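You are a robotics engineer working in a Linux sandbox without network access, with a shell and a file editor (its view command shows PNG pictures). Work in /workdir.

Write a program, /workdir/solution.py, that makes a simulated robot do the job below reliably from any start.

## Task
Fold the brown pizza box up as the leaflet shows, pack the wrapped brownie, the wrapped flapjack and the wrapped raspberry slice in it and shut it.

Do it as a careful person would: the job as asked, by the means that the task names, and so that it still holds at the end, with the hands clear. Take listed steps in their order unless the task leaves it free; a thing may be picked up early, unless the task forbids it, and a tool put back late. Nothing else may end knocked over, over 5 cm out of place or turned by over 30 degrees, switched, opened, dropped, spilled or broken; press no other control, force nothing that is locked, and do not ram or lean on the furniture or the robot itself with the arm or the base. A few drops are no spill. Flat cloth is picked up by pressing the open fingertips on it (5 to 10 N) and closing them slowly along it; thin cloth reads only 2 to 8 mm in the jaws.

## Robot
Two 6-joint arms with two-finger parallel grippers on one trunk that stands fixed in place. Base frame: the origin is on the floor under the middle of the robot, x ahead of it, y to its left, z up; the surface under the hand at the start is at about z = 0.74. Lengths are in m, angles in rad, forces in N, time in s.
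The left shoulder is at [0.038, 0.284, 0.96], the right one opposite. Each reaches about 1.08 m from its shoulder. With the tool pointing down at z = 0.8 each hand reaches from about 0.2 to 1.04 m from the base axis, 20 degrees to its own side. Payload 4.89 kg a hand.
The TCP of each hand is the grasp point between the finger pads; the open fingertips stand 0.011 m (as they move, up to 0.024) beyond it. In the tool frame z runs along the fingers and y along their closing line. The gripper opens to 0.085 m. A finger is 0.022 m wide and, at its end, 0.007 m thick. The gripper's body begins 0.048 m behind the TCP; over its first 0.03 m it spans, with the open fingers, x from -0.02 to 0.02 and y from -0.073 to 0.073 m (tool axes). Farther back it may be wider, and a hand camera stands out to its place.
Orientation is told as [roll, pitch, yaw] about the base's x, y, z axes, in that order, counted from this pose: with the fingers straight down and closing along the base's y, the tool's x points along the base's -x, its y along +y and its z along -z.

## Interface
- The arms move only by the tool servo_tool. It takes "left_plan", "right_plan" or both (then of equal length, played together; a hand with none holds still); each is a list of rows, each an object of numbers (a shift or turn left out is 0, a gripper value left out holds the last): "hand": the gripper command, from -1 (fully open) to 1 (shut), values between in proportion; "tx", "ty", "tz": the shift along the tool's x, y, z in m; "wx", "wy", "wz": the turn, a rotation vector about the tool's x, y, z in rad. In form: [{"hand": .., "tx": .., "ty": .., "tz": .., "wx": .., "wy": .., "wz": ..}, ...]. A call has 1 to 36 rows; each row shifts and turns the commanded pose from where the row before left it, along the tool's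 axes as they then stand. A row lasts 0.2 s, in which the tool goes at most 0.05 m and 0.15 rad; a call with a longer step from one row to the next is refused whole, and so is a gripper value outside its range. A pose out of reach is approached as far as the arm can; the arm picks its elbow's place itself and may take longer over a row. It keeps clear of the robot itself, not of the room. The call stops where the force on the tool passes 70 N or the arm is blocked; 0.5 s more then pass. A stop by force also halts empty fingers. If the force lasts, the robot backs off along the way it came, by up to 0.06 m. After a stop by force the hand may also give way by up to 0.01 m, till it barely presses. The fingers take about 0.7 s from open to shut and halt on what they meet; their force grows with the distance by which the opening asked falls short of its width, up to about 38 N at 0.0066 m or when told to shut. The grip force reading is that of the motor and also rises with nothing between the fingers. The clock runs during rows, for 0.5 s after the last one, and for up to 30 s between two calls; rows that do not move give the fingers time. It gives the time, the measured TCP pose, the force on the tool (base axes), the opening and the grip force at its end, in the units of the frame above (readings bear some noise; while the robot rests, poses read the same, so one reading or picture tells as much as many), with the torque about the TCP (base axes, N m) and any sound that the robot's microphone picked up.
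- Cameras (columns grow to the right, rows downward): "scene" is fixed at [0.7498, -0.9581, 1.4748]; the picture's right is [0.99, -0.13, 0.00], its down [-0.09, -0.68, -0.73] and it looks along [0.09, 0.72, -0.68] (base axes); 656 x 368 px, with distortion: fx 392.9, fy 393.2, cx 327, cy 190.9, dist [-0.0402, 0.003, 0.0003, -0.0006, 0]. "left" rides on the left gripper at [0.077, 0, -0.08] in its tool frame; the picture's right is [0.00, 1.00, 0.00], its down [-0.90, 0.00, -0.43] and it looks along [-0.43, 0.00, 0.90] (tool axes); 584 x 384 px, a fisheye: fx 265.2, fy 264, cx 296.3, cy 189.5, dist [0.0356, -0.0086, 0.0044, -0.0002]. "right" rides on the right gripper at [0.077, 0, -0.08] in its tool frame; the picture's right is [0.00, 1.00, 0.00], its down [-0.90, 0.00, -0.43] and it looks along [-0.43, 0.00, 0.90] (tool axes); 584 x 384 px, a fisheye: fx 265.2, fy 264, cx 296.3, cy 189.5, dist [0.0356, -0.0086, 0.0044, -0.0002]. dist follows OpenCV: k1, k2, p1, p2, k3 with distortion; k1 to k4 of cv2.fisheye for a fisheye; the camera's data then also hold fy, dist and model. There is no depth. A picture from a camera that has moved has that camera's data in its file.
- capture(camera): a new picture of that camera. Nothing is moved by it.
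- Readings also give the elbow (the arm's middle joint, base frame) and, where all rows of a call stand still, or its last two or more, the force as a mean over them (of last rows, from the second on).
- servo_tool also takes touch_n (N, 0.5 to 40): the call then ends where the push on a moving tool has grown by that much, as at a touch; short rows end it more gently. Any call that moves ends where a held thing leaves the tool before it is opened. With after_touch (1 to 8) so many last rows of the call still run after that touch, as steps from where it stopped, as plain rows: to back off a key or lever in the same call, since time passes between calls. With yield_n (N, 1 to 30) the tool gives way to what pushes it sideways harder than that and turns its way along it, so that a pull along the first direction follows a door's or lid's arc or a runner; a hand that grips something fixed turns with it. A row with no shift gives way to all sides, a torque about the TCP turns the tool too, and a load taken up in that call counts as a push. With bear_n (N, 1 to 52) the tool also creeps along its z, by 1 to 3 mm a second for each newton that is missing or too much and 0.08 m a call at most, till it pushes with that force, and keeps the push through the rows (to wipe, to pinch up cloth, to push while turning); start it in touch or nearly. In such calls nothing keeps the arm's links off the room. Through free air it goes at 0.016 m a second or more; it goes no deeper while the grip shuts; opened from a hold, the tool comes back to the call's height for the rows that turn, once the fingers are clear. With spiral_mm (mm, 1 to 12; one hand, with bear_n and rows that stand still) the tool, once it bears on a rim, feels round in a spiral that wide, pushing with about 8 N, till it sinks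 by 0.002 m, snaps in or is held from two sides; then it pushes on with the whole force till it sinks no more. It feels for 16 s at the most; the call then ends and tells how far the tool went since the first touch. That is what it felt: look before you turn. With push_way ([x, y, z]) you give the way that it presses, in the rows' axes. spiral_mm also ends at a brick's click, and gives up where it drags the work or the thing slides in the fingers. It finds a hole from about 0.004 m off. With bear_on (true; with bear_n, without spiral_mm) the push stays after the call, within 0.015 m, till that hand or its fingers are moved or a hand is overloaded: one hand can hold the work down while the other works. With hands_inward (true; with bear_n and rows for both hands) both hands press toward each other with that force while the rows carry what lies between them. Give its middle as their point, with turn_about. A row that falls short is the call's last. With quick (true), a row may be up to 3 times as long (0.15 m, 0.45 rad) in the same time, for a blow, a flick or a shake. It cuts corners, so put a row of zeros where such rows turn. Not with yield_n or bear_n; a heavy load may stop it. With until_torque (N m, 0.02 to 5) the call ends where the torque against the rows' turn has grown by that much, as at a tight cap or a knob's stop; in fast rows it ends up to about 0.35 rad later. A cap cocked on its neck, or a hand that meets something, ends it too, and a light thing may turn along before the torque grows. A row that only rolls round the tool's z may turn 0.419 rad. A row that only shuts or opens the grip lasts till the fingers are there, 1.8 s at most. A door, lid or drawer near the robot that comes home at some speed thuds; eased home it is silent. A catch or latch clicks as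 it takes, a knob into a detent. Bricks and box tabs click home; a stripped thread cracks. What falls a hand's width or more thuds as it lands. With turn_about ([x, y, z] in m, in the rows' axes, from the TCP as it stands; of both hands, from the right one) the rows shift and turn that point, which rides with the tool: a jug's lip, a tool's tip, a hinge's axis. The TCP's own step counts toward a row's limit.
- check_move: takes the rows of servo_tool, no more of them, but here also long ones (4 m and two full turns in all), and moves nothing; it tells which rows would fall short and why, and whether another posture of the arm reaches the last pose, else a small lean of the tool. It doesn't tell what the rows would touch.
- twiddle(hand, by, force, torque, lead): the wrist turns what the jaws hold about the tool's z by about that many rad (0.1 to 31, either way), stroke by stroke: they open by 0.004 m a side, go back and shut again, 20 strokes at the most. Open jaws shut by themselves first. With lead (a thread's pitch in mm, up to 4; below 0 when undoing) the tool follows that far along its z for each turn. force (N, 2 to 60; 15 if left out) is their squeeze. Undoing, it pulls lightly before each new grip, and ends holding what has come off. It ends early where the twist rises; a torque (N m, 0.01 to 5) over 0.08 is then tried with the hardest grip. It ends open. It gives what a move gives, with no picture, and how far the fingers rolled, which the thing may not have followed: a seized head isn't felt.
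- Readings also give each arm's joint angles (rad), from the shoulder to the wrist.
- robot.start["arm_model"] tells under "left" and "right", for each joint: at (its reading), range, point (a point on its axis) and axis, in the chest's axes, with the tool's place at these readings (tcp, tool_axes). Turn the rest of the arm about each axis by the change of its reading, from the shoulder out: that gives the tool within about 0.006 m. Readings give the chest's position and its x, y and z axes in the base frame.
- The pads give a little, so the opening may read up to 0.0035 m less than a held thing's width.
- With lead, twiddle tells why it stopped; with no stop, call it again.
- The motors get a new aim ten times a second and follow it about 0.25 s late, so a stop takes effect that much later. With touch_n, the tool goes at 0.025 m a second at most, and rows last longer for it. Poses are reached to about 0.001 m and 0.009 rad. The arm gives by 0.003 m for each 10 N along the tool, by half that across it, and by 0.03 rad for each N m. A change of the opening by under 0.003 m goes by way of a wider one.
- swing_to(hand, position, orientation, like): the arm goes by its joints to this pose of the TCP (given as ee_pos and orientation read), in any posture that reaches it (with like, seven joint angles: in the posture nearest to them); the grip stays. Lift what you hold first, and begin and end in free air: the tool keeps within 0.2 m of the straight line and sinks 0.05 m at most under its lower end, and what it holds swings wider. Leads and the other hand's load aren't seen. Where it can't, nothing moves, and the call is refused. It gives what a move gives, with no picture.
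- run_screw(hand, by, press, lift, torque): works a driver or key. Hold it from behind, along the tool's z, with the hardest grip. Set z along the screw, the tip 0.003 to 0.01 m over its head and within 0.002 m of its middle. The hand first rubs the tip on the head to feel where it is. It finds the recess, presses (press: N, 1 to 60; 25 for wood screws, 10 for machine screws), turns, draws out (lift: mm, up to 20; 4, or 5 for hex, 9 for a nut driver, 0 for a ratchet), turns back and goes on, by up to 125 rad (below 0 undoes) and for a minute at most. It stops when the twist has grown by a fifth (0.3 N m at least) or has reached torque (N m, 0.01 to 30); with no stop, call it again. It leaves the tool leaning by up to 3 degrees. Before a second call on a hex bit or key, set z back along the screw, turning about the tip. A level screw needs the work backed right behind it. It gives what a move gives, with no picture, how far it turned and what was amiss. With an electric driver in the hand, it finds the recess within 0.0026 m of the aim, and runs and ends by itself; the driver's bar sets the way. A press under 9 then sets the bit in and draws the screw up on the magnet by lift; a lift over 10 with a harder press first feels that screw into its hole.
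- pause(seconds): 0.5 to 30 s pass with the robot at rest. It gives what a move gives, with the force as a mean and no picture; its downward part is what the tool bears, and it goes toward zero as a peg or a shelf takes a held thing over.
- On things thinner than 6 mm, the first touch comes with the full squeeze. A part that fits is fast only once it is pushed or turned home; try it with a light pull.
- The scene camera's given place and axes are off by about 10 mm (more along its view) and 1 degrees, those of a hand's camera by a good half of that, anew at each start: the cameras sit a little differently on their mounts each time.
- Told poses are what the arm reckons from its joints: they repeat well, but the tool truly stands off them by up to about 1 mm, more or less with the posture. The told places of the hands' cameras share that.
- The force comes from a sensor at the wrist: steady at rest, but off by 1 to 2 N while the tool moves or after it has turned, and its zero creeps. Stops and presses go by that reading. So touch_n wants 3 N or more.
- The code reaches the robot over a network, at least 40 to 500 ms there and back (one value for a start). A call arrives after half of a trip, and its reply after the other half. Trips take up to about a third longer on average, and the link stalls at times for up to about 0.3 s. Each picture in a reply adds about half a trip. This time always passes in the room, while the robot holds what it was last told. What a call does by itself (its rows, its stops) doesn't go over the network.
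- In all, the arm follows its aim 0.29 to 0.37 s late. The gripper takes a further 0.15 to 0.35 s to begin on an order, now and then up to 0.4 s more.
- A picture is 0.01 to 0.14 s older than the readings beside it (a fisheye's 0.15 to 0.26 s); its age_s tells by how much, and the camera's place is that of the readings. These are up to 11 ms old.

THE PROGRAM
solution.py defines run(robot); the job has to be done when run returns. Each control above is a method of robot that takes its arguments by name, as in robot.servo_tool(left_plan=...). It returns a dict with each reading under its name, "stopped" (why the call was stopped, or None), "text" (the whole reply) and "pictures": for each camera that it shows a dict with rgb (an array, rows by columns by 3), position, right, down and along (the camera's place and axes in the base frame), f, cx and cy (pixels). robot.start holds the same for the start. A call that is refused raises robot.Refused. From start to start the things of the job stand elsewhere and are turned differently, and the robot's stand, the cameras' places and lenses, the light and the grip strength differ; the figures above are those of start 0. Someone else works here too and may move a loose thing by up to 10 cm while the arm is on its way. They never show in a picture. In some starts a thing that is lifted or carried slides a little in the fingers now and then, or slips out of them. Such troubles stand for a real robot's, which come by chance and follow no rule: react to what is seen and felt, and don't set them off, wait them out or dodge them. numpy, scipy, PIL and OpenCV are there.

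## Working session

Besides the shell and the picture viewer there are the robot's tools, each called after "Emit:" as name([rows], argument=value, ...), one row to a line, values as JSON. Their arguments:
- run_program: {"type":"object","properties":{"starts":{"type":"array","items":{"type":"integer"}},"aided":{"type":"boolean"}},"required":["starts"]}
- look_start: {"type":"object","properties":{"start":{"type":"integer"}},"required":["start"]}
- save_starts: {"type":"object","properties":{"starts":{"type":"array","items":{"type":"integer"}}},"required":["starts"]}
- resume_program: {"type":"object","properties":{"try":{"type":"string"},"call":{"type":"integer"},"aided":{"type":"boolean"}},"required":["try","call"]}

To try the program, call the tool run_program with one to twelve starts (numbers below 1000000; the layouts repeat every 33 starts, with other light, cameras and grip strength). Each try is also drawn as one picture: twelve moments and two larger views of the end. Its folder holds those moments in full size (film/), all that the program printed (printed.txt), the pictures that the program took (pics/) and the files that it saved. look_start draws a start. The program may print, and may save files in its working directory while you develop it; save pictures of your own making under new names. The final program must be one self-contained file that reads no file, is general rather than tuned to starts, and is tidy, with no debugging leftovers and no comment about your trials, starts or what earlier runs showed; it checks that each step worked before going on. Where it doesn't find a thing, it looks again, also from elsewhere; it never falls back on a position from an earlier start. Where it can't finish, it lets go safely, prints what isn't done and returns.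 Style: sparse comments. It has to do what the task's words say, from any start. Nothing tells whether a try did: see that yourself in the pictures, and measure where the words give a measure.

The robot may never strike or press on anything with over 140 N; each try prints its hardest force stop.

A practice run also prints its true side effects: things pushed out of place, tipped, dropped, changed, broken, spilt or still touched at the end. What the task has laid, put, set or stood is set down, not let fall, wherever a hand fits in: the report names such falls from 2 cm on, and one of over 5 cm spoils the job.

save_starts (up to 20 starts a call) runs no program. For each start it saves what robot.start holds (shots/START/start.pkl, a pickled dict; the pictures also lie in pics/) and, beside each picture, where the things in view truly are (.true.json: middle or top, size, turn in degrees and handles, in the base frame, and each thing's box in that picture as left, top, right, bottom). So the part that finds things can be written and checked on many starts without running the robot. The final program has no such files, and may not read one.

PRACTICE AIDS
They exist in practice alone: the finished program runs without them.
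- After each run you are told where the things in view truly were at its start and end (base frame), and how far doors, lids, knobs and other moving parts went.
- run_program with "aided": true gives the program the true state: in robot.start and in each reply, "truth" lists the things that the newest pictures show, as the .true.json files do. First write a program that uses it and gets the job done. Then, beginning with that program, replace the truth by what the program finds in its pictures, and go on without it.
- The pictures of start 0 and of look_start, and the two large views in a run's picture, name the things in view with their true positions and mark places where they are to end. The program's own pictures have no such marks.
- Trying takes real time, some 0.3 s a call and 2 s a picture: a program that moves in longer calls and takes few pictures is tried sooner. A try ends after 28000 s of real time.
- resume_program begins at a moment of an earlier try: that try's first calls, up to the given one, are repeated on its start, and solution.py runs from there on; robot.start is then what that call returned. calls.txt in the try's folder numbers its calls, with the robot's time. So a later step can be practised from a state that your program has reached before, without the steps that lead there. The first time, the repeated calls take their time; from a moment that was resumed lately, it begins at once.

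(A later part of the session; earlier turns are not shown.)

View /workdir/tmp/packed.png

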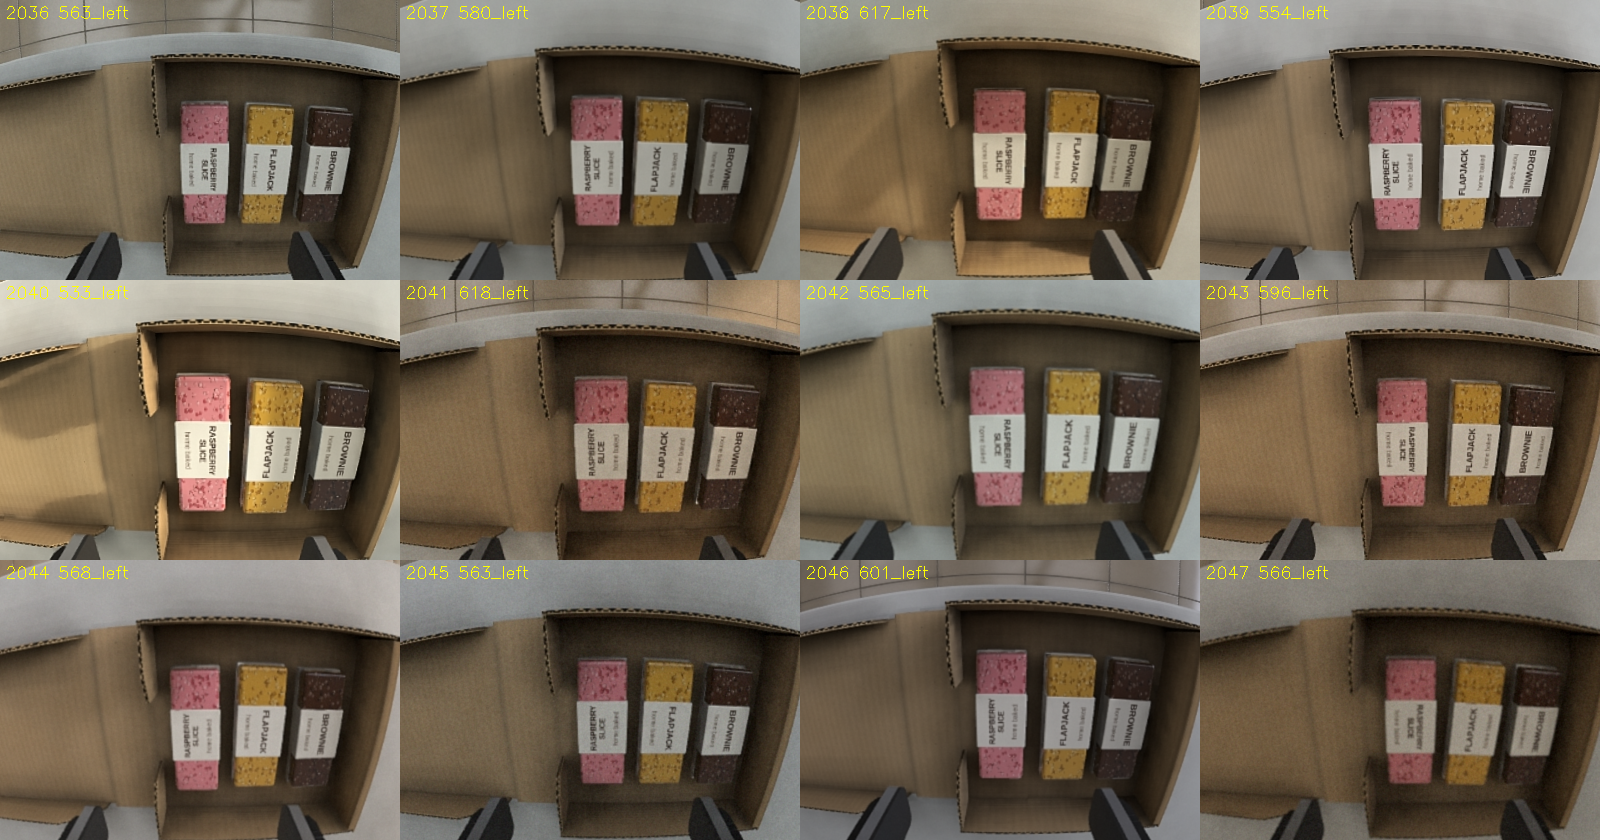

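View /workdir/tmp/shut.png

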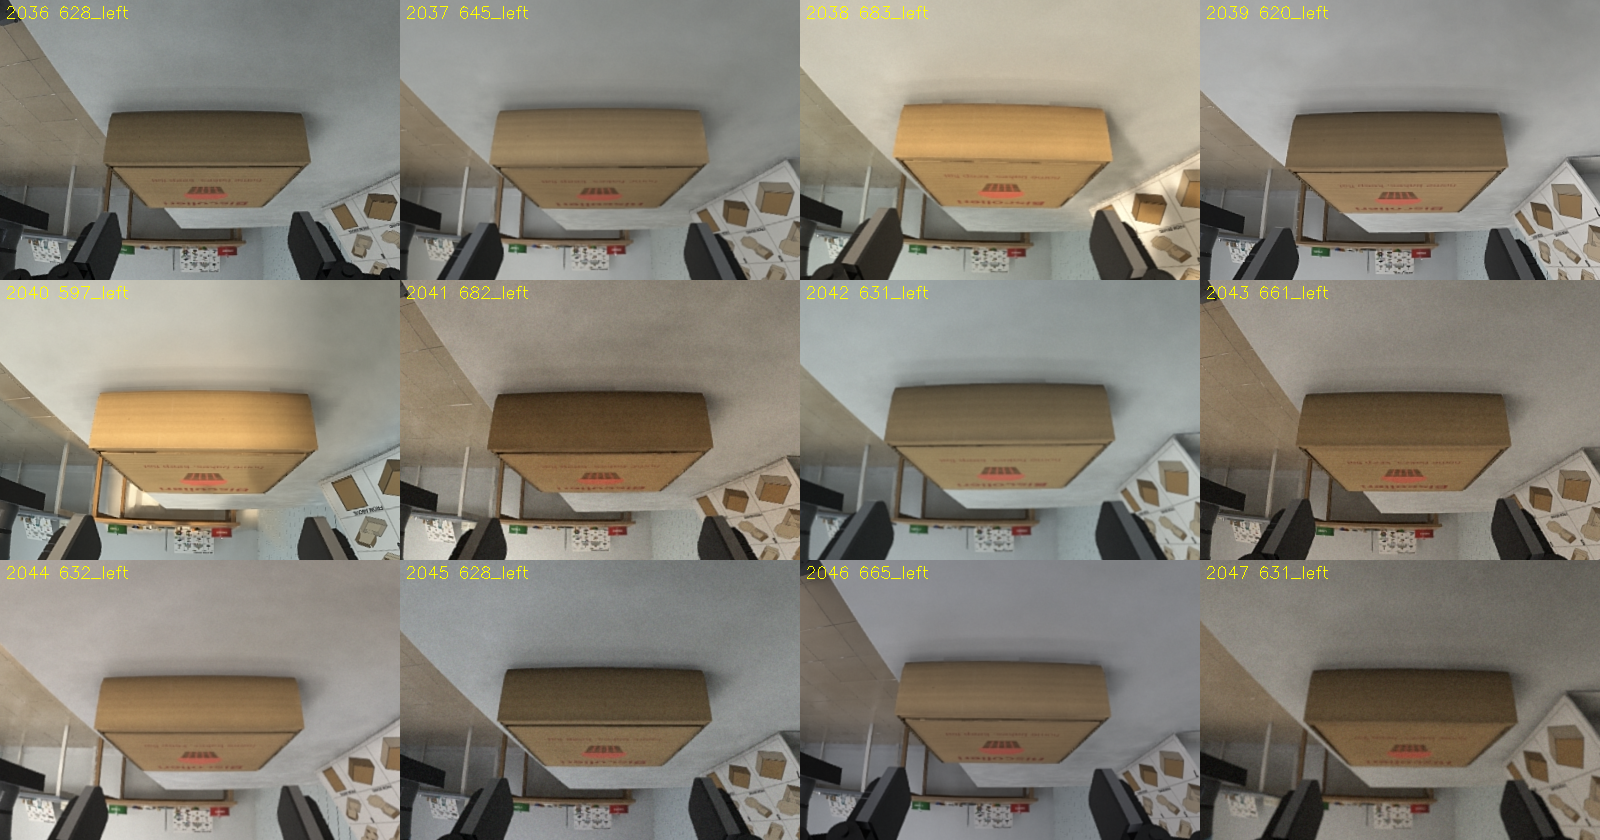

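```bash
cd /workdir && ls runs/066_start2036 && head -c 1500 runs/066_start2036/calls.txt && cat runs/066_start2036/printed.txt && sed -n 1,252p solution.py
```

```text
calls.txt
film
film.png
pics
printed.txt
solution.py
1 2.0 s servo_tool
2 3.3 s pause
3 3.6 s capture
4 5.8 s servo_tool
5 7.0 s pause
6 7.2 s capture
7 11.5 s servo_tool
8 12.7 s servo_tool
9 15.9 s servo_tool
10 17.4 s servo_tool
11 18.7 s servo_tool
12 21.2 s servo_tool
13 22.3 s servo_tool
14 26.0 s servo_tool
15 27.2 s pause
16 27.4 s capture
17 31.3 s servo_tool
18 32.4 s servo_tool
19 33.7 s pause
20 33.9 s capture
21 37.8 s servo_tool
22 39.0 s pause
23 39.2 s capture
24 43.0 s servo_tool
25 44.1 s servo_tool
26 47.2 s servo_tool
27 48.3 s servo_tool
28 49.6 s pause
29 49.9 s capture
30 53.9 s servo_tool
31 55.1 s pause
32 55.3 s capture
33 58.8 s servo_tool
34 60.0 s pause
35 60.2 s capture
36 67.0 s servo_tool
37 68.2 s servo_tool
38 69.5 s pause
39 69.7 s capture
40 72.7 s servo_tool
41 75.0 s servo_tool
42 76.2 s servo_tool
43 77.4 s pause
44 77.6 s capture
45 79.8 s servo_tool
46 81.5 s servo_tool
47 84.2 s servo_tool
48 87.0 s servo_tool
49 89.0 s servo_tool
50 90.2 s servo_tool
51 91.7 s servo_tool
52 93.0 s servo_tool
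53 94.3 s servo_tool
54 96.4 s servo_tool
55 97.6 s pause
56 97.8 s capture
57 101.9 s servo_tool
58 103.0 s servo_tool
59 104.2 s pause
60 104.4 s capture
61 106.2 s servo_tool
62 107.5 s pause
63 107.7 s capture
64 112.0 s servo_tool
65 113.2 s servo_tool
66 115.2 s servo_tool
67 119.2 s servo_tool
68 123.1 s servo_tool
69 124.2 s servo_tool
70 125.4 s pause
71 125.6 s capture
72 125.9 s capture
73 127.5 s servo_tool
74 129.7 s servo_tool
75 131.2 s servo_tool
76 133.3 s servo_tool
77 141.0 s serCould not fold the sides up yet: the brownie slipped out of the fingers.
The box is folded, packed and shut.
"""Folds the pizza box, packs the three bars in it and shuts it."""
import re

import cv2
import numpy as np
from scipy.optimize import least_squares
from scipy.spatial import cKDTree
from scipy.spatial.transform import Rotation

MM = 1e-3
UP = np.array([0.0, 0.0, 1.0])
HANDS = ("left", "right")
OUTWARD = {"left": 1, "right": -1}
DOWN = np.diag([-1.0, 1.0, -1.0])
SHIFT, TURN = ("tx", "ty", "tz"), ("wx", "wy", "wz")
OPEN = 85.2


class Trouble(Exception):
    """A step that could not be done."""


def spin(vector):
    return Rotation.from_rotvec(vector).as_matrix()


def unit(degrees):
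    a = np.radians(degrees)
    return np.array([np.cos(a), np.sin(a)])


def direction(vector):
    return float(np.degrees(np.arctan2(vector[1], vector[0])))


def wrap(degrees, period=360.0):
    return (degrees + period / 2) % period - period / 2


def attitude(camera, lean=(0.0, 0.0)):
    """Tool axes: fingers down, the camera toward that bearing, the top leaning so many degrees to x and y."""
    tilt = spin(np.radians([-lean[1], lean[0], 0.0]))
    return tilt @ spin(UP * np.radians(camera - 180.0)) @ DOWN


def bearings(axes):
    """The inverse of attitude."""
    top = -axes[:, 2]
    level = np.hypot(top[0], top[1])
    lean = np.degrees(np.arctan2(level, top[2])) * top[:2] / max(level, 1e-9)
    side = spin(np.radians([lean[1], -lean[0], 0.0])) @ axes[:, 0]
    return direction(side) % 360.0, lean


def finger_reach(gap):
    """How far the fingertips stand beyond the TCP at an opening, in mm."""
    return float(np.interp(gap, [0, 8, 21, 32, 43, 54, 64, 75, OPEN],
                           [24.1, 24.6, 24.3, 23.6, 22.4, 20.5, 18.2, 15.0, 11.1]))


def grip_command(gap):
    return float(np.interp(gap, [0, 7.7, 21.3, 43.2, 64.4, OPEN], [1, 0.8, 0.5, 0, -0.5, -1]))


class Frame:
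    """A place and heading on the table; its points are in mm."""

    def __init__(self, x, y, heading, z):
        self.origin, self.heading = np.array([x, y, z], float), float(heading)
        self.axes = spin(UP * np.radians(heading))

    def world(self, point):
        return self.origin + MM * np.asarray(point, float) @ self.axes.T

    def local(self, point):
        return (np.asarray(point) - self.origin) @ self.axes / MM

    def shifted(self, dx, dy, dz=0.0):
        x, y, z = self.world([dx, dy, dz])
        return Frame(x, y, self.heading, z)

    def toward(self, other, share):
        x, y, z = self.origin + share * (other.origin - self.origin)
        return Frame(x, y, self.heading + share * (other.heading - self.heading), z)

    def apart(self, other):
        return np.linalg.norm((other.origin - self.origin)[:2]) / MM

    def moved(self, other):
        """About how far the rim of the tray goes from this pose to the other."""
        return self.apart(other) + 2 * abs(wrap(other.heading - self.heading))

    def pose(self, point, camera, lean=(0.0, 0.0), gap=0.0, pad=(0.0, 0.0)):
        """The hand with its fingertips' middle at the point, or with the tip of the pad that lies toward `pad`."""
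        axes = self.axes @ attitude(camera, lean)
        side = np.sign(np.round((self.axes @ [*pad, 0.0]) @ axes[:, 1], 6))
        return self.world(point) - MM * axes @ [0.0, side * gap / 2, finger_reach(gap)], axes, gap


class Arms:
    """Turns poses into servo rows and keeps track of the commanded poses."""

    def __init__(self, robot):
        self.robot, self.reply = robot, robot.start
        self.aim = {hand: self.pose(hand) for hand in HANDS}
        self.gap = {hand: OPEN for hand in HANDS}
        self.bearing, self.clicks = set(), 0

    def pose(self, hand):
        turn = Rotation.from_euler("xyz", self.reply[hand + "_orientation"]).as_matrix()
        return np.array(self.reply[hand + "_ee_pos"]), turn @ DOWN

    def tip(self, hand):
        place, axes = self.pose(hand)
        return place + MM * finger_reach(self.width(hand)) * axes[:, 2]

    def take(self, reply):
        self.reply = reply
        self.clicks += sum(line.count("click") for line in reply["text"].splitlines() if line.startswith("heard"))

    def force(self, hand):
        return np.array(self.reply[hand + "_ft_force"])

    def width(self, hand):
        return self.reply[hand + "_grip_width"] / MM

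    def rows(self, hand, way, step, turn):
        """The rows through the poses, and for each the index of the pose that it leads to."""
        place, axes = self.aim[hand]
        rows, legs = [], []
        for leg, (goal, goal_axes, gap) in enumerate(way):
            twist = Rotation.from_matrix(axes.T @ goal_axes).as_rotvec()
            count = int(np.ceil(max(np.linalg.norm(goal - place) / step, np.linalg.norm(twist) / turn, 1e-6)))
            for _ in range(count):
                row = dict(zip(SHIFT + TURN, map(float, [*(axes.T @ (goal - place) / count), *(twist / count)])))
                if gap is not None and gap != self.gap[hand]:
                    row["hand"], self.gap[hand] = grip_command(gap), gap
                rows.append(row)
                legs.append(leg)
                axes = axes @ spin(twist / count)
            place = goal
        return rows, legs

    def send(self, hand, rows, **options):
        self.take(self.robot.servo_tool(**{hand + "_plan": rows}, **options))
        self.bearing.discard(hand)
        place, axes = self.aim[hand]
        for row in rows:
            place = place + axes @ [row.get(key, 0.0) for key in SHIFT]
            axes = axes @ spin([row.get(key, 0.0) for key in TURN])
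        self.aim[hand] = place, axes
        if self.reply["stopped"]:
            self.aim[hand], self.gap[hand] = self.pose(hand), None
            for named in re.findall(r"(left|right) hand", self.reply["stopped"]):
                self.aim[named] = self.pose(named)
        return not self.reply["stopped"]

    def follow(self, hand, way, step=0.045, turn=0.14, slips=4, **options):
        """Go through the poses, also where something slips from the fingers; False if stopped otherwise."""
        rows, legs = self.rows(hand, way, step, turn)
        for first in range(0, len(rows), 36):
            if not self.send(hand, rows[first:first + 36], **options):
                slip = re.search(r"row (\d+).*left the tool", self.reply["stopped"])
                if not (slip and slips):
                    return False
                leg = legs[min(first + int(slip[1]), len(legs)) - 1]
                return self.follow(hand, way[leg:], step, turn, slips - 1, **options)
        return True

    def together(self, ways):
        """The hands through their poses at once, a row for each."""
        plans = {hand + "_plan": self.rows(hand, way, 1, 1)[0] for hand, way in ways.items()}
        self.take(self.robot.servo_tool(**plans))
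        for hand in ways:
            self.aim[hand] = self.pose(hand)
            self.bearing.add(hand)

    def shift(self, hand, by, gap=None, **options):
        place, axes = self.aim[hand]
        return self.follow(hand, [(place + np.asarray(by), axes, gap)], **options)

    def settle(self, hand):
        """In free air: take the pose as read for the commanded one."""
        self.send(hand, [{}, {}])
        self.aim[hand] = self.pose(hand)

    def grip(self, hand, gap):
        self.gap[hand] = gap
        self.send(hand, [{"hand": grip_command(gap)}, {}, {}])

    def wait(self, seconds):
        self.take(self.robot.pause(seconds=seconds))

    def lower(self, hand, pose, newtons=8, step=0.005):
        """Gently down to the pose; gives by how many mm a touch stopped the hand short of it."""
        self.follow(hand, [pose], step=step, touch_n=newtons)
        return (self.pose(hand)[0][2] - pose[0][2]) / MM

    def bear(self, hand, newtons, way=None, **options):
        """Press down, and keep pressing along the way, or with none while the other hand works."""
        down = (self.aim[hand][1].T @ -UP).tolist()
        if way:
            self.follow(hand, way, bear_n=newtons, push_way=down, **options)
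        else:
            self.send(hand, [{}] * 6, bear_n=newtons, bear_on=True, push_way=down)
        self.aim[hand] = self.pose(hand)
        self.bearing.add(hand)

    def relief(self):
        """A step back toward the robot if the last call was at the end of the arm's reach."""
        return np.array([-0.025 * ("out of reach" in self.reply["text"]), 0.0, 0.0])

    def rise(self, hand, height):
        """Straight up till the TCP is at least that high."""
        bore = hand in self.bearing
        climb = height - self.aim[hand][0][2]
        if climb > 0.002 and not self.shift(hand, UP * climb):
            self.shift(hand, UP * (height - self.aim[hand][0][2]) + self.relief())
        if bore:
            self.settle(hand)

    def travel(self, hand, pose, height):
        """Up to that height, across without winding up the wrist, and down to the pose."""
        goal, goal_axes, gap = pose
        if hand in self.bearing:
            self.rise(hand, height)
        back = np.zeros(3)
        for _ in range(3):
            place, axes = self.aim[hand]
            start = np.array([*place[:2], max(place[2], height)]) + back
            end = np.array([*goal[:2], max(goal[2], height)])
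            (camera, lean), (goal_camera, goal_lean) = bearings(axes), bearings(goal_axes)
            swing = np.hypot(goal_camera - camera, np.linalg.norm(goal_lean - lean))
            count = int(np.ceil(max(np.linalg.norm(end - start) / 0.044, swing / 7.5, 1)))
            way = [(start, axes, None)]
            for u in np.linspace(0, 1, count + 1)[1:]:
                way.append((start + u * (end - start),
                            attitude(camera + u * (goal_camera - camera), lean + u * (goal_lean - lean)), gap))
            if self.follow(hand, way + [pose]):
                miss = np.linalg.norm(self.pose(hand)[0] - goal)
                if 0.0008 < miss < 0.006:
                    self.aim[hand] = self.pose(hand)[0], self.aim[hand][1]
                    self.follow(hand, [pose])
                if np.linalg.norm(self.pose(hand)[0] - goal) < 0.002:
                    return
            elif np.linalg.norm(self.force(hand)) > 25:
                break
            back = self.relief()
            self.settle(hand)
        raise Trouble(f"the {hand} hand did not get to {np.round(goal, 3)}")
```

```bash
cd /workdir && for s in 2036 2042 2043 2046; do echo $s; ls runs/066_start$s/pics | grep png | head -60 | tr '\n' ' '; echo; done; cat mont.py; grep -n "def seat_of" -A32 solution.py
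```

```text
2036
000_left.png 000_right.png 000_scene.png 003_right.png 007_left.png 020_right.png 025_right.png 029_right.png 037_left.png 041_left.png 045_left.png 050_left.png 056_left.png 071_right.png 076_left.png 080_left.png 090_left.png 092_right.png 108_left.png 113_right.png 122_left.png 123_right.png 138_left.png 142_right.png 147_left.png 148_right.png 155_left.png 156_right.png 172_left.png 173_right.png 178_left.png 179_right.png 186_left.png 187_right.png 201_left.png 202_right.png 209_left.png 210_right.png 226_left.png 227_right.png 239_left.png 240_right.png 248_left.png 249_right.png 263_left.png 264_right.png 276_left.png 277_right.png 289_left.png 290_right.png 301_left.png 302_right.png 351_left.png 352_right.png 363_left.png 364_right.png 378_left.png 381_right.png 386_left.png 387_right.png 
2042
000_left.png 000_right.png 000_scene.png 004_right.png 009_left.png 020_right.png 024_right.png 028_right.png 035_left.png 040_left.png 044_left.png 048_left.png 054_left.png 069_right.png 073_left.png 076_left.png 083_left.png 090_left.png 100_right.png 105_left.png 115_left.png 116_right.png 131_left.png 134_right.png 140_left.png 141_right.png 149_left.png 150_right.png 168_left.png 169_right.png 174_left.png 175_right.png 182_left.png 183_right.png 200_left.png 201_right.png 208_left.png 209_right.png 223_left.png 224_right.png 236_left.png 237_right.png 244_left.png 245_right.png 259_left.png 261_right.png 273_left.png 274_right.png 286_left.png 287_right.png 299_left.png 300_right.png 353_left.png 354_right.png 365_left.png 366_right.png 380_left.png 383_right.png 388_left.png 389_right.png 
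2043
000_left.png 000_right.png 000_scene.png 003_right.png 008_left.png 023_right.png 027_right.png 031_right.png 038_left.png 042_left.png 046_left.png 051_left.png 056_left.png 064_left.png 083_left.png 087_left.png 101_left.png 105_right.png 109_left.png 115_left.png 122_left.png 130_left.png 134_right.png 142_left.png 143_right.png 158_left.png 163_right.png 172_left.png 173_right.png 187_left.png 190_right.png 196_left.png 197_right.png 204_left.png 206_right.png 222_left.png 223_right.png 229_left.png 230_right.png 237_left.png 238_right.png 255_left.png 256_right.png 261_left.png 263_right.png 278_left.png 279_right.png 291_left.png 292_right.png 300_left.png 301_right.png 316_left.png 317_right.png 327_left.png 328_right.png 338_left.png 340_right.png 350_left.png 351_right.png 401_left.png 
2046
000_left.png 000_right.png 000_scene.png 003_right.png 007_left.png 017_right.png 021_right.png 024_right.png 029_left.png 033_left.png 037_left.png 041_left.png 047_left.png 056_left.png 067_left.png 082_left.png 086_right.png 089_left.png 098_left.png 099_right.png 115_left.png 119_right.png 131_left.png 132_right.png 145_left.png 150_right.png 156_left.png 157_right.png 163_left.png 164_right.png 181_left.png 182_right.png 188_left.png 189_right.png 197_left.png 198_right.png 214_left.png 215_right.png 220_left.png 221_right.png 235_left.png 236_right.png 249_left.png 250_right.png 256_left.png 257_right.png 271_left.png 272_right.png 283_left.png 284_right.png 294_left.png 295_right.png 306_left.png 307_right.png 319_left.png 320_right.png 333_left.png 337_right.png 342_left.png 343_right.png 
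import sys,cv2,numpy as np
# mont.py out cols scale files...
out,cols,sc=sys.argv[1],int(sys.argv[2]),float(sys.argv[3])
ims=[]
for f in sys.argv[4:]:
    i=cv2.imread(f)
    i=cv2.resize(i,None,fx=sc,fy=sc,interpolation=cv2.INTER_CUBIC if sc>1 else cv2.INTER_AREA)
    cv2.putText(i,f.split('/')[-1][:-4],(5,18),0,0.55,(0,255,255),1); ims.append(i)
H=max(i.shape[0] for i in ims);W=max(i.shape[1] for i in ims)
ims=[np.pad(i,((0,H-i.shape[0]),(0,W-i.shape[1]),(0,0))) for i in ims]
while len(ims)%cols: ims.append(ims[0]*0)
cv2.imwrite(out,np.vstack([np.hstack(ims[i:i+cols]) for i in range(0,len(ims),cols)]))
607:def seat_of(view, name, place, axes):
608-    """How far along the tool's x the middle of the held bar is; None if its label and ends do not show."""
609-    cells, seats = grid((-48, -11), (104, 12), 1.0, 11.0), np.arange(-62, 63)
610-    tones = view.plan(place + MM * cells @ axes.T)
611-    colour = likeness(tones, name).mean(0) - 0.5
612-    label = np.percentile(likeness(tones + [0.4, 0, 0], "label"), 70, axis=0) - 0.5
613-    off = np.abs(cells[0, :, 0] - seats[:, None])
614-    zones = [off < 20, off < 25, off < 54, off < 59, off < 75]
615-    score = np.select(zones, [3 * label - colour, 0, colour - label, 0, -np.maximum(colour, 0)]).sum(1)
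616-    return float(seats[score.argmax()]) if score.max() > 25 else None
617-
618-
619-# Where a hand overlooks the table from: x, y, height, and its lean.
620-OVERVIEWS = {"left": [(0.70, 0.18, 0.29, (-8, 0)), (0.88, 0.10, 0.26, (-22, 7)), (0.72, -0.02, 0.25, (-5, 15))],
621-             "right": [(0.70, -0.28, 0.29, (-4, 0)), (0.82, -0.25, 0.26, (-15, -5)), (0.66, -0.42, 0.29, (0, -10))]}
622-
623-
624-class Scene:
625-    """Keeps track of the table, the box and the bars through the hands' cameras."""
626-
627-    def __init__(self, robot):
628-        self.robot, self.arms = robot, Arms(robot)
629-        self.cameras = {hand: Camera() for hand in HANDS}
630-        self.table = Table()
631-        self.box, self.angles, self.doubts = None, {}, {}
632-        self.bars, self.packed, self.held = {}, [], None
633-
634-    def air(self, mm=130):
635-        return self.table.height + mm * MM
636-
637-    def expect(self, hinge, angle, doubt):
638-        self.angles[hinge], self.doubts[hinge] = angle, doubt
639-
```

```bash
cd /workdir && R=runs/066_start; python3 mont.py tmp/slips.png 5 0.62 ${R}2036/pics/{056,076,080,090,108}_left.png ${R}2042/pics/{054,073,076,083,090}_left.png ${R}2043/pics/{083,087,101,115,122}_left.png ${R}2046/pics/{047,056,067,082,089}_left.png; for s in 2036 2042 2043 2046; do echo $s; awk '{print $1,$3}' ${R}$s/calls.txt | sed -n 42,130p | sed 's/servo_tool/s/;s/capture/CAP/;s/pause/p/' | tr '\n' ','; echo; done
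```

```text
2036
42 s,43 s,44 s,45 s,46 s,47 s,48 s,49 s,50 s,51 s,52 s,53 s,54 s,55 s,56 s,57 s,58 s,59 s,60 s,61 s,62 s,63 s,64 s,65 s,66 s,67 s,68 s,69 s,70 s,71 s,72 s,73 s,74 s,75 s,76 s,77 s,78 s,79 s,80 s,81 s,82 s,83 s,84 s,85 s,86 s,87 s,88 s,89 s,90 s,91 s,92 s,93 s,94 s,95 s,96 s,97 s,98 s,99 s,100 s,101 s,102 s,103 s,104 s,105 s,106 s,107 s,108 s,109 s,110 s,111 s,112 s,113 s,114 s,115 s,116 s,117 s,118 s,119 s,120 s,121 s,122 s,123 s,124 s,125 s,126 s,127 s,128 s,129 s,130 s,
2042
42 s,43 s,44 s,45 s,46 s,47 s,48 s,49 s,50 s,51 s,52 s,53 s,54 s,55 s,56 s,57 s,58 s,59 s,60 s,61 s,62 s,63 s,64 s,65 s,66 s,67 s,68 s,69 s,70 s,71 s,72 s,73 s,74 s,75 s,76 s,77 s,78 s,79 s,80 s,81 s,82 s,83 s,84 s,85 s,86 s,87 s,88 s,89 s,90 s,91 s,92 s,93 s,94 s,95 s,96 s,97 s,98 s,99 s,100 s,101 s,102 s,103 s,104 s,105 s,106 s,107 s,108 s,109 s,110 s,111 s,112 s,113 s,114 s,115 s,116 s,117 s,118 s,119 s,120 s,121 s,122 s,123 s,124 s,125 s,126 s,127 s,128 s,129 s,130 s,
2043
42 s,43 s,44 s,45 s,46 s,47 s,48 s,49 s,50 s,51 s,52 s,53 s,54 s,55 s,56 s,57 s,58 s,59 s,60 s,61 s,62 s,63 s,64 s,65 s,66 s,67 s,68 s,69 s,70 s,71 s,72 s,73 s,74 s,75 s,76 s,77 s,78 s,79 s,80 s,81 s,82 s,83 s,84 s,85 s,86 s,87 s,88 s,89 s,90 s,91 s,92 s,93 s,94 s,95 s,96 s,97 s,98 s,99 s,100 s,101 s,102 s,103 s,104 s,105 s,106 s,107 s,108 s,109 s,110 s,111 s,112 s,113 s,114 s,115 s,116 s,117 s,118 s,119 s,120 s,121 s,122 s,123 s,124 s,125 s,126 s,127 s,128 s,129 s,130 s,
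2046
42 s,43 s,44 s,45 s,46 s,47 s,48 s,49 s,50 s,51 s,52 s,53 s,54 s,55 s,56 s,57 s,58 s,59 s,60 s,61 s,62 s,63 s,64 s,65 s,66 s,67 s,68 s,69 s,70 s,71 s,72 s,73 s,74 s,75 s,76 s,77 s,78 s,79 s,80 s,81 s,82 s,83 s,84 s,85 s,86 s,87 s,88 s,89 s,90 s,91 s,92 s,93 s,94 s,95 s,96 s,97 s,98 s,99 s,100 s,101 s,102 s,103 s,104 s,105 s,106 s,107 s,108 s,109 s,110 s,111 s,112 s,113 s,114 s,115 s,116 s,117 s,118 s,119 s,120 s,121 s,122 s,123 s,124 s,125 s,126 s,127 s,128 s,129 s,130 s,
```

View /workdir/tmp/slips.png

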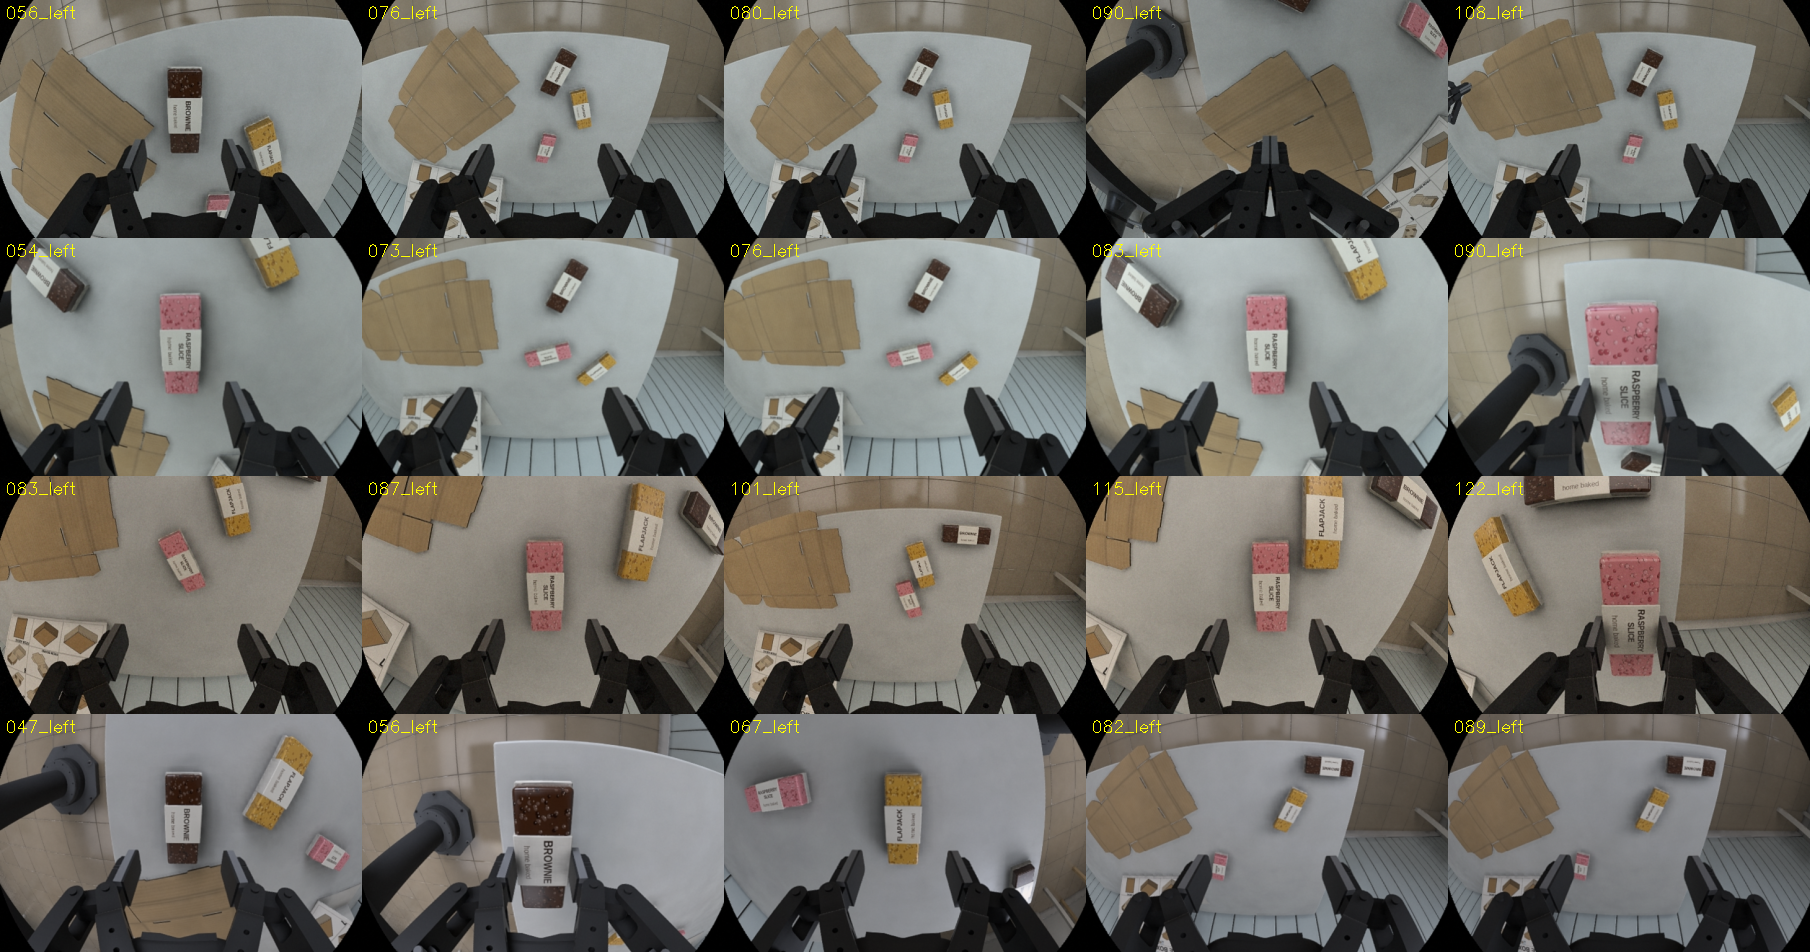

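```bash
cd /workdir && cmp solution.py sol_066.py && echo same; for s in 2036 2042 2043 2046; do echo $s; awk '$4=="capture"{printf "%s(%s) ", $1,$2}' runs/066_start$s/calls.txt | cut -c1-330; echo; done; sed -n 44,56p runs/066_start2036/calls.txt; echo; sed -n 42,58p runs/066_start2042/calls.txt; cat runs/066_start2036/pics/056_left.json | head -c 600
```

```text
same
2036
3(3.6) 6(7.2) 16(27.4) 20(33.9) 23(39.2) 29(49.9) 32(55.3) 35(60.2) 39(69.7) 44(77.6) 56(97.8) 60(104.4) 63(107.7) 71(125.6) 72(125.9) 85(153.0) 89(159.7) 97(176.2) 98(176.5) 110(202.3) 114(209.1) 118(218.9) 119(219.2) 125(230.9) 126(231.3) 140(270.6) 141(270.9) 145(276.6) 146(276.9) 152(288.7) 153(289.0) 166(327.6) 167(327.9) 1

2042
4(4.0) 8(8.6) 16(26.1) 19(31.3) 22(36.5) 27(45.8) 31(52.3) 34(57.0) 37(65.3) 42(74.6) 54(93.6) 57(98.8) 60(101.9) 65(111.8) 71(122.4) 79(134.0) 83(140.6) 92(157.6) 93(157.9) 105(182.9) 108(188.5) 113(199.0) 114(199.3) 121(211.7) 122(212.2) 137(251.9) 138(252.2) 143(258.9) 144(259.2) 150(270.5) 151(270.8) 166(310.5) 167(310.8) 17

2043
3(4.5) 7(10.8) 18(35.0) 21(41.3) 24(47.6) 29(59.1) 32(65.6) 35(71.6) 39(82.4) 43(90.4) 49(104.4) 64(135.2) 67(140.4) 79(162.2) 82(167.1) 86(172.7) 91(182.8) 97(194.6) 104(208.2) 107(212.7) 114(230.0) 115(230.8) 128(261.0) 132(268.9) 140(287.2) 141(288.0) 153(316.8) 156(323.4) 161(335.6) 162(336.4) 169(351.1) 170(351.8) 185(396.2

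2046
3(3.0) 6(6.0) 14(22.7) 17(27.4) 20(32.0) 24(40.4) 27(45.2) 30(49.5) 33(57.4) 38(65.6) 45(75.9) 54(91.2) 66(112.2) 69(115.2) 72(117.8) 79(132.6) 80(132.6) 93(156.7) 97(162.7) 107(179.1) 108(179.2) 120(202.6) 124(208.5) 129(218.2) 130(218.2) 136(228.5) 137(228.6) 152(265.7) 153(265.8) 158(271.5) 159(271.6) 166(282.8) 167(282.9) 18

44 77.6 s capture
45 79.8 s servo_tool
46 81.5 s servo_tool
47 84.2 s servo_tool
48 87.0 s servo_tool
49 89.0 s servo_tool
50 90.2 s servo_tool
51 91.7 s servo_tool
52 93.0 s servo_tool
53 94.3 s servo_tool
54 96.4 s servo_tool
55 97.6 s pause
56 97.8 s capture

42 74.6 s capture
43 76.7 s servo_tool
44 78.3 s servo_tool
45 81.0 s servo_tool
46 83.2 s servo_tool
47 85.1 s servo_tool
48 86.2 s servo_tool
49 87.6 s servo_tool
50 88.8 s servo_tool
51 90.1 s servo_tool
52 92.1 s servo_tool
53 93.3 s pause
54 93.6 s capture
55 97.3 s servo_tool
56 98.6 s pause
57 98.8 s capture
58 100.5 s servo_tool
{"position": [0.6548, 0.1779, 0.9243], "right": [0.2024, 0.9793, -0.0015], "down": [0.8856, -0.1824, 0.427], "along": [0.4179, -0.0877, -0.9043], "f": 265.2, "cx": 296.3, "cy": 189.5, "fy": 264.0, "dist": [0.0356, -0.0086, 0.0044, -0.0002], "model": "fisheye", "age_s": 0.182}
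```

```bash
cd /workdir && cat > solution.py <<'EOF'
def run(robot):
    print(robot.start["stopped"], robot.start["left_ee_pos"], robot.start["left_grip_width"])
EOF
sed -n 66,79p runs/066_start2043/calls.txt; echo; sed -n 54,66p runs/066_start2046/calls.txt
```

```text
66 139.9 s pause
67 140.4 s capture
68 143.0 s servo_tool
69 144.9 s servo_tool
70 147.6 s servo_tool
71 150.2 s servo_tool
72 151.6 s servo_tool
73 152.9 s servo_tool
74 154.6 s servo_tool
75 156.1 s servo_tool
76 157.7 s servo_tool
77 160.2 s servo_tool
78 161.7 s pause
79 162.2 s capture

54 91.2 s capture
55 93.1 s servo_tool
56 94.0 s servo_tool
57 95.4 s servo_tool
58 97.3 s servo_tool
59 101.9 s servo_tool
60 103.9 s servo_tool
61 105.2 s servo_tool
62 106.3 s servo_tool
63 107.4 s servo_tool
64 111.1 s servo_tool
65 112.1 s pause
66 112.2 s capture
```

Emit:
resume_program(try="runs/066_start2036", call=48)

```text
start 2036: the program ran to its end; ended at 87 s after 0 calls; force stops 0; side effects: wrapped brownie was let fall 4 cm into its place; picture: runs/067_start2036/film.png
truly, at the start (base frame, m): brown pizza box middle [0.792, -0.098, 0.741], turned -145.0 degrees; wrapped brownie middle [0.732, 0.164, 0.751], turned -12.0 degrees; brown pizza box inside top [0.793, -0.099, 0.743], turned -145.0 degrees; wrapped flapjack middle [0.82, 0.272, 0.751], turned 15.0 degrees; wrapped raspberry slice middle [0.956, 0.178, 0.751], turned -15.0 degrees; brown pizza box right side middle [0.695, -0.164, 0.741], turned to 0.0 degrees (shut 90.0, open 0.0); brown pizza box right front ear middle [0.626, -0.063, 0.741], turned to -0.0 degrees (shut 90.0, open 0.0); brown pizza box right back ear middle [0.764, -0.264, 0.741], turned to 0.0 degrees (shut 90.0, open 0.0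); brown pizza box front wall middle [0.722, 0.003, 0.741], turned to -0.0 degrees (shut 90.0, open 0.0); brown pizza box back wall middle [0.861, -0.199, 0.741], turned to -0.0 degrees (shut 90.0, open 0.0); brown pizza box wall top middle [0.706, 0.027, 0.741], turned to -0.0 degrees (shut 90.0, open 0.0); brown pizza box inner wall middle [0.69, 0.05, 0.741], turned to 0.0 degrees (shut 90.0, open 0.0); brown pizza box right lid wing middle [0.841, -0.358, 0.741], turned to 0.0 degrees (shut 90.0, open 0.0); brown pizza box left front ear middle [0.819, 0.069, 0.741], turned to -0.0 degrees (shut 90.0, open 0.0)
truly, at the end (base frame, m): brown pizza box middle [0.792, -0.098, 0.741], turned -145.0 degrees; wrapped brownie middle [0.721, 0.208, 0.751], turned -26.0 degrees; brown pizza box inside top [0.793, -0.099, 0.743], turned -145.0 degrees; wrapped flapjack middle [0.82, 0.272, 0.751], turned 15.0 degrees; wrapped raspberry slice middle [0.956, 0.178, 0.751], turned -15.0 degrees; brown pizza box inner wall middle [0.69, 0.05, 0.741], turned to -0.0 degrees (shut 90.0, open 0.0); brown pizza box left front ear middle [0.819, 0.069, 0.742], turned to 0.0 degrees (shut 90.0, open 0.0); brown pizza box wall top middle [0.706, 0.027, 0.741], turned to -0.0 degrees (shut 90.0, open 0.0); brown pizza box front wall middle [0.722, 0.003, 0.741], turned to -0.0 degrees (shut 90.0, open 0.0); brown pizza box right back ear middle [0.764, -0.264, 0.742], turned to 0.0 degrees (shut 90.0, open 0.0); brown pizza box right lid wing middle [0.841, -0.358, 0.742], turned to 0.0 degrees (shut 90.0, open 0.0); brown pizza box right side middle [0.695, -0.164, 0.742], turned to 0.0 degrees (shut 90.0, open 0.0); brown pizza box right front ear middle [0.626, -0.063, 0.742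], turned to 0.0 degrees (shut 90.0, open 0.0); brown pizza box left side middle [0.888, -0.031, 0.741], turned to 0.0 degrees (shut 90.0, open 0.0); brown pizza box back wall middle [0.861, -0.199, 0.742], turned to 0.0 degrees (shut 90.0, open 0.0); brown pizza box lid middle [0.927, -0.295, 0.742], turned to -0.0 degrees (shut 90.0, open 0.0)
truly, parts that move: brown pizza box right side turns from 90 (shut) to 0 (open) degrees: 0 at the start, 0 to 0 on the way, 0 at the end; brown pizza box right front ear turns from 90 (shut) to 0 (open) degrees: -0 at the start, -0 to -0 on the way, 0 at the end; brown pizza box right back ear turns from 90 (shut) to 0 (open) degrees: 0 at the start, 0 to 0 on the way, 0 at the end; brown pizza box front wall turns from 90 (shut) to 0 (open) degrees: -0 at the start, -0 to -0 on the way, -0 at the end; brown pizza box back wall turns from 90 (shut) to 0 (open) degrees: -0 at the start, -0 to -0 on the way, 0 at the end; brown pizza box wall top turns from 90 (shut) to 0 (open) degrees: -0 at the start, -0 to -0 on the way, -0 at the end; brown pizza box inner wall turns from 90 (shut) to 0 (open) degrees: 0 at the start, 0 to 0 on the way, -0 at the end; brown pizza box right lid wing turns from 90 (shut) to 0 (open) degrees: 0 at the start, 0 to 0 on the way, 0 at the end
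stopped in row 9 (left hand): the held thing left the tool; the commanded pose is now the measured one [0.7026, 0.2949, 0.8122] 0.0325
```

Emit:
resume_program(try="runs/066_start2042", call=46)

```text
start 2042: the program ran to its end; ended at 83 s after 0 calls; force stops 0; side effects: none; picture: runs/068_start2042/film.png
truly, at the start (base frame, m): brown pizza box middle [0.74, -0.139, 0.741], turned 179.0 degrees; wrapped brownie middle [0.676, 0.226, 0.751], turned 152.0 degrees; brown pizza box inside top [0.74, -0.141, 0.743], turned 179.0 degrees; wrapped flapjack middle [0.891, 0.317, 0.751], turned 137.0 degrees; wrapped raspberry slice middle [0.852, 0.176, 0.751], turned -73.0 degrees; brown pizza box back wall middle [0.738, -0.262, 0.741], turned to -0.0 degrees (shut 90.0, open 0.0); brown pizza box lid middle [0.736, -0.379, 0.741], turned to 0.0 degrees (shut 90.0, open 0.0); brown pizza box right back ear middle [0.621, -0.259, 0.741], turned to 0.0 degrees (shut 90.0, open 0.0); brown pizza box right lid wing middle [0.629, -0.38, 0.741], turned to 0.0 degrees (shut 90.0, open 0.0); brown pizza box left back ear middle [0.855, -0.263, 0.741], turned to 0.0 degrees (shut 90.0, open 0.0); brown pizza box left lid wing middle [0.843, -0.384, 0.741], turned to 0.0 degrees (shut 90.0, open 0.0); brown pizza box lid flap middle [0.735, -0.491, 0.741], turned to 0.0 degrees (shut 90.0, open 0.0); brown pizza box right side middle [0.623, -0.138, 0.741], turned to 0.0 degrees (shut 90.0, open 0.0); brown pizza box left side middle [0.857, -0.141, 0.741], turned to 0.0 degrees (shut 90.0, open 0.0); brown pizza box front wall middle [0.742, -0.017, 0.741], turned to -0.0 degrees (shut 90.0, open 0.0); brown pizza box right front ear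 middle [0.625, -0.015, 0.741], turned to -0.0 degrees (shut 90.0, open 0.0)
truly, at the end (base frame, m): brown pizza box middle [0.74, -0.139, 0.741], turned 179.0 degrees; wrapped brownie middle [0.676, 0.226, 0.751], turned 152.0 degrees; brown pizza box inside top [0.74, -0.141, 0.743], turned 179.0 degrees; wrapped flapjack middle [0.891, 0.317, 0.751], turned 137.0 degrees; wrapped raspberry slice middle [0.841, 0.188, 0.751], turned -75.0 degrees; brown pizza box right lid wing middle [0.629, -0.38, 0.742], turned to 0.0 degrees (shut 90.0, open 0.0); brown pizza box inner wall middle [0.743, 0.04, 0.741], turned to -0.0 degrees (shut 90.0, open 0.0); brown pizza box lid middle [0.736, -0.379, 0.742], turned to -0.0 degrees (shut 90.0, open 0.0); brown pizza box wall top middle [0.742, 0.012, 0.741], turned to -0.0 degrees (shut 90.0, open 0.0); brown pizza box right back ear middle [0.621, -0.259, 0.742], turned to 0.0 degrees (shut 90.0, open 0.0); brown pizza box lid flap middle [0.735, -0.491, 0.741], turned to 0.0 degrees (shut 90.0, open 0.0); brown pizza box back wall middle [0.738, -0.262, 0.742], turned to 0.0 degrees (shut 90.0, open 0.0); brown pizza box front wall middle [0.742, -0.017, 0.741], turned to -0.0 degrees (shut 90.0, open 0.0); brown pizza box right front ear middle [0.625, -0.015, 0.742], turned to 0.0 degrees (shut 90.0, open 0.0); brown pizza box left front ear middle [0.859, -0.019, 0.742], turned to 0.0 degrees (shut 90.0, open 0.0); brown pizza box left lid wing middle [0.843, -0.384, 0.742], turned to 0.0 degrees (shut 90.0, open 0.0)
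truly, parts that move: brown pizza box back wall turns from 90 (shut) to 0 (open) degrees: -0 at the start, -0 to -0 on the way, 0 at the end; brown pizza box lid turns from 90 (shut) to 0 (open) degrees: 0 at the start, 0 to 0 on the way, -0 at the end; brown pizza box right back ear turns from 90 (shut) to 0 (open) degrees: 0 at the start, 0 to 0 on the way, 0 at the end; brown pizza box right lid wing turns from 90 (shut) to 0 (open) degrees: 0 at the start, 0 to 0 on the way, 0 at the end; brown pizza box left back ear turns from 90 (shut) to 0 (open) degrees: 0 at the start, 0 to 0 on the way, 0 at the end; brown pizza box left lid wing turns from 90 (shut) to 0 (open) degrees: 0 at the start, 0 to 0 on the way, 0 at the end; brown pizza box lid flap turns from 90 (shut) to 0 (open) degrees: 0 at the start, 0 to 0 on the way, 0 at the end; brown pizza box right side turns from 90 (shut) to 0 (open) degrees: 0 at the start, 0 to 0 on the way, 0 at the end
stopped in row 7 (left hand): the held thing left the tool; the commanded pose is now the measured one [0.7434, 0.2938, 0.81] 0.0328
```

```bash
cd /workdir && cp solution.py tmp/probe.py && cp sol_066.py solution.py
```

```text
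(no output)
```

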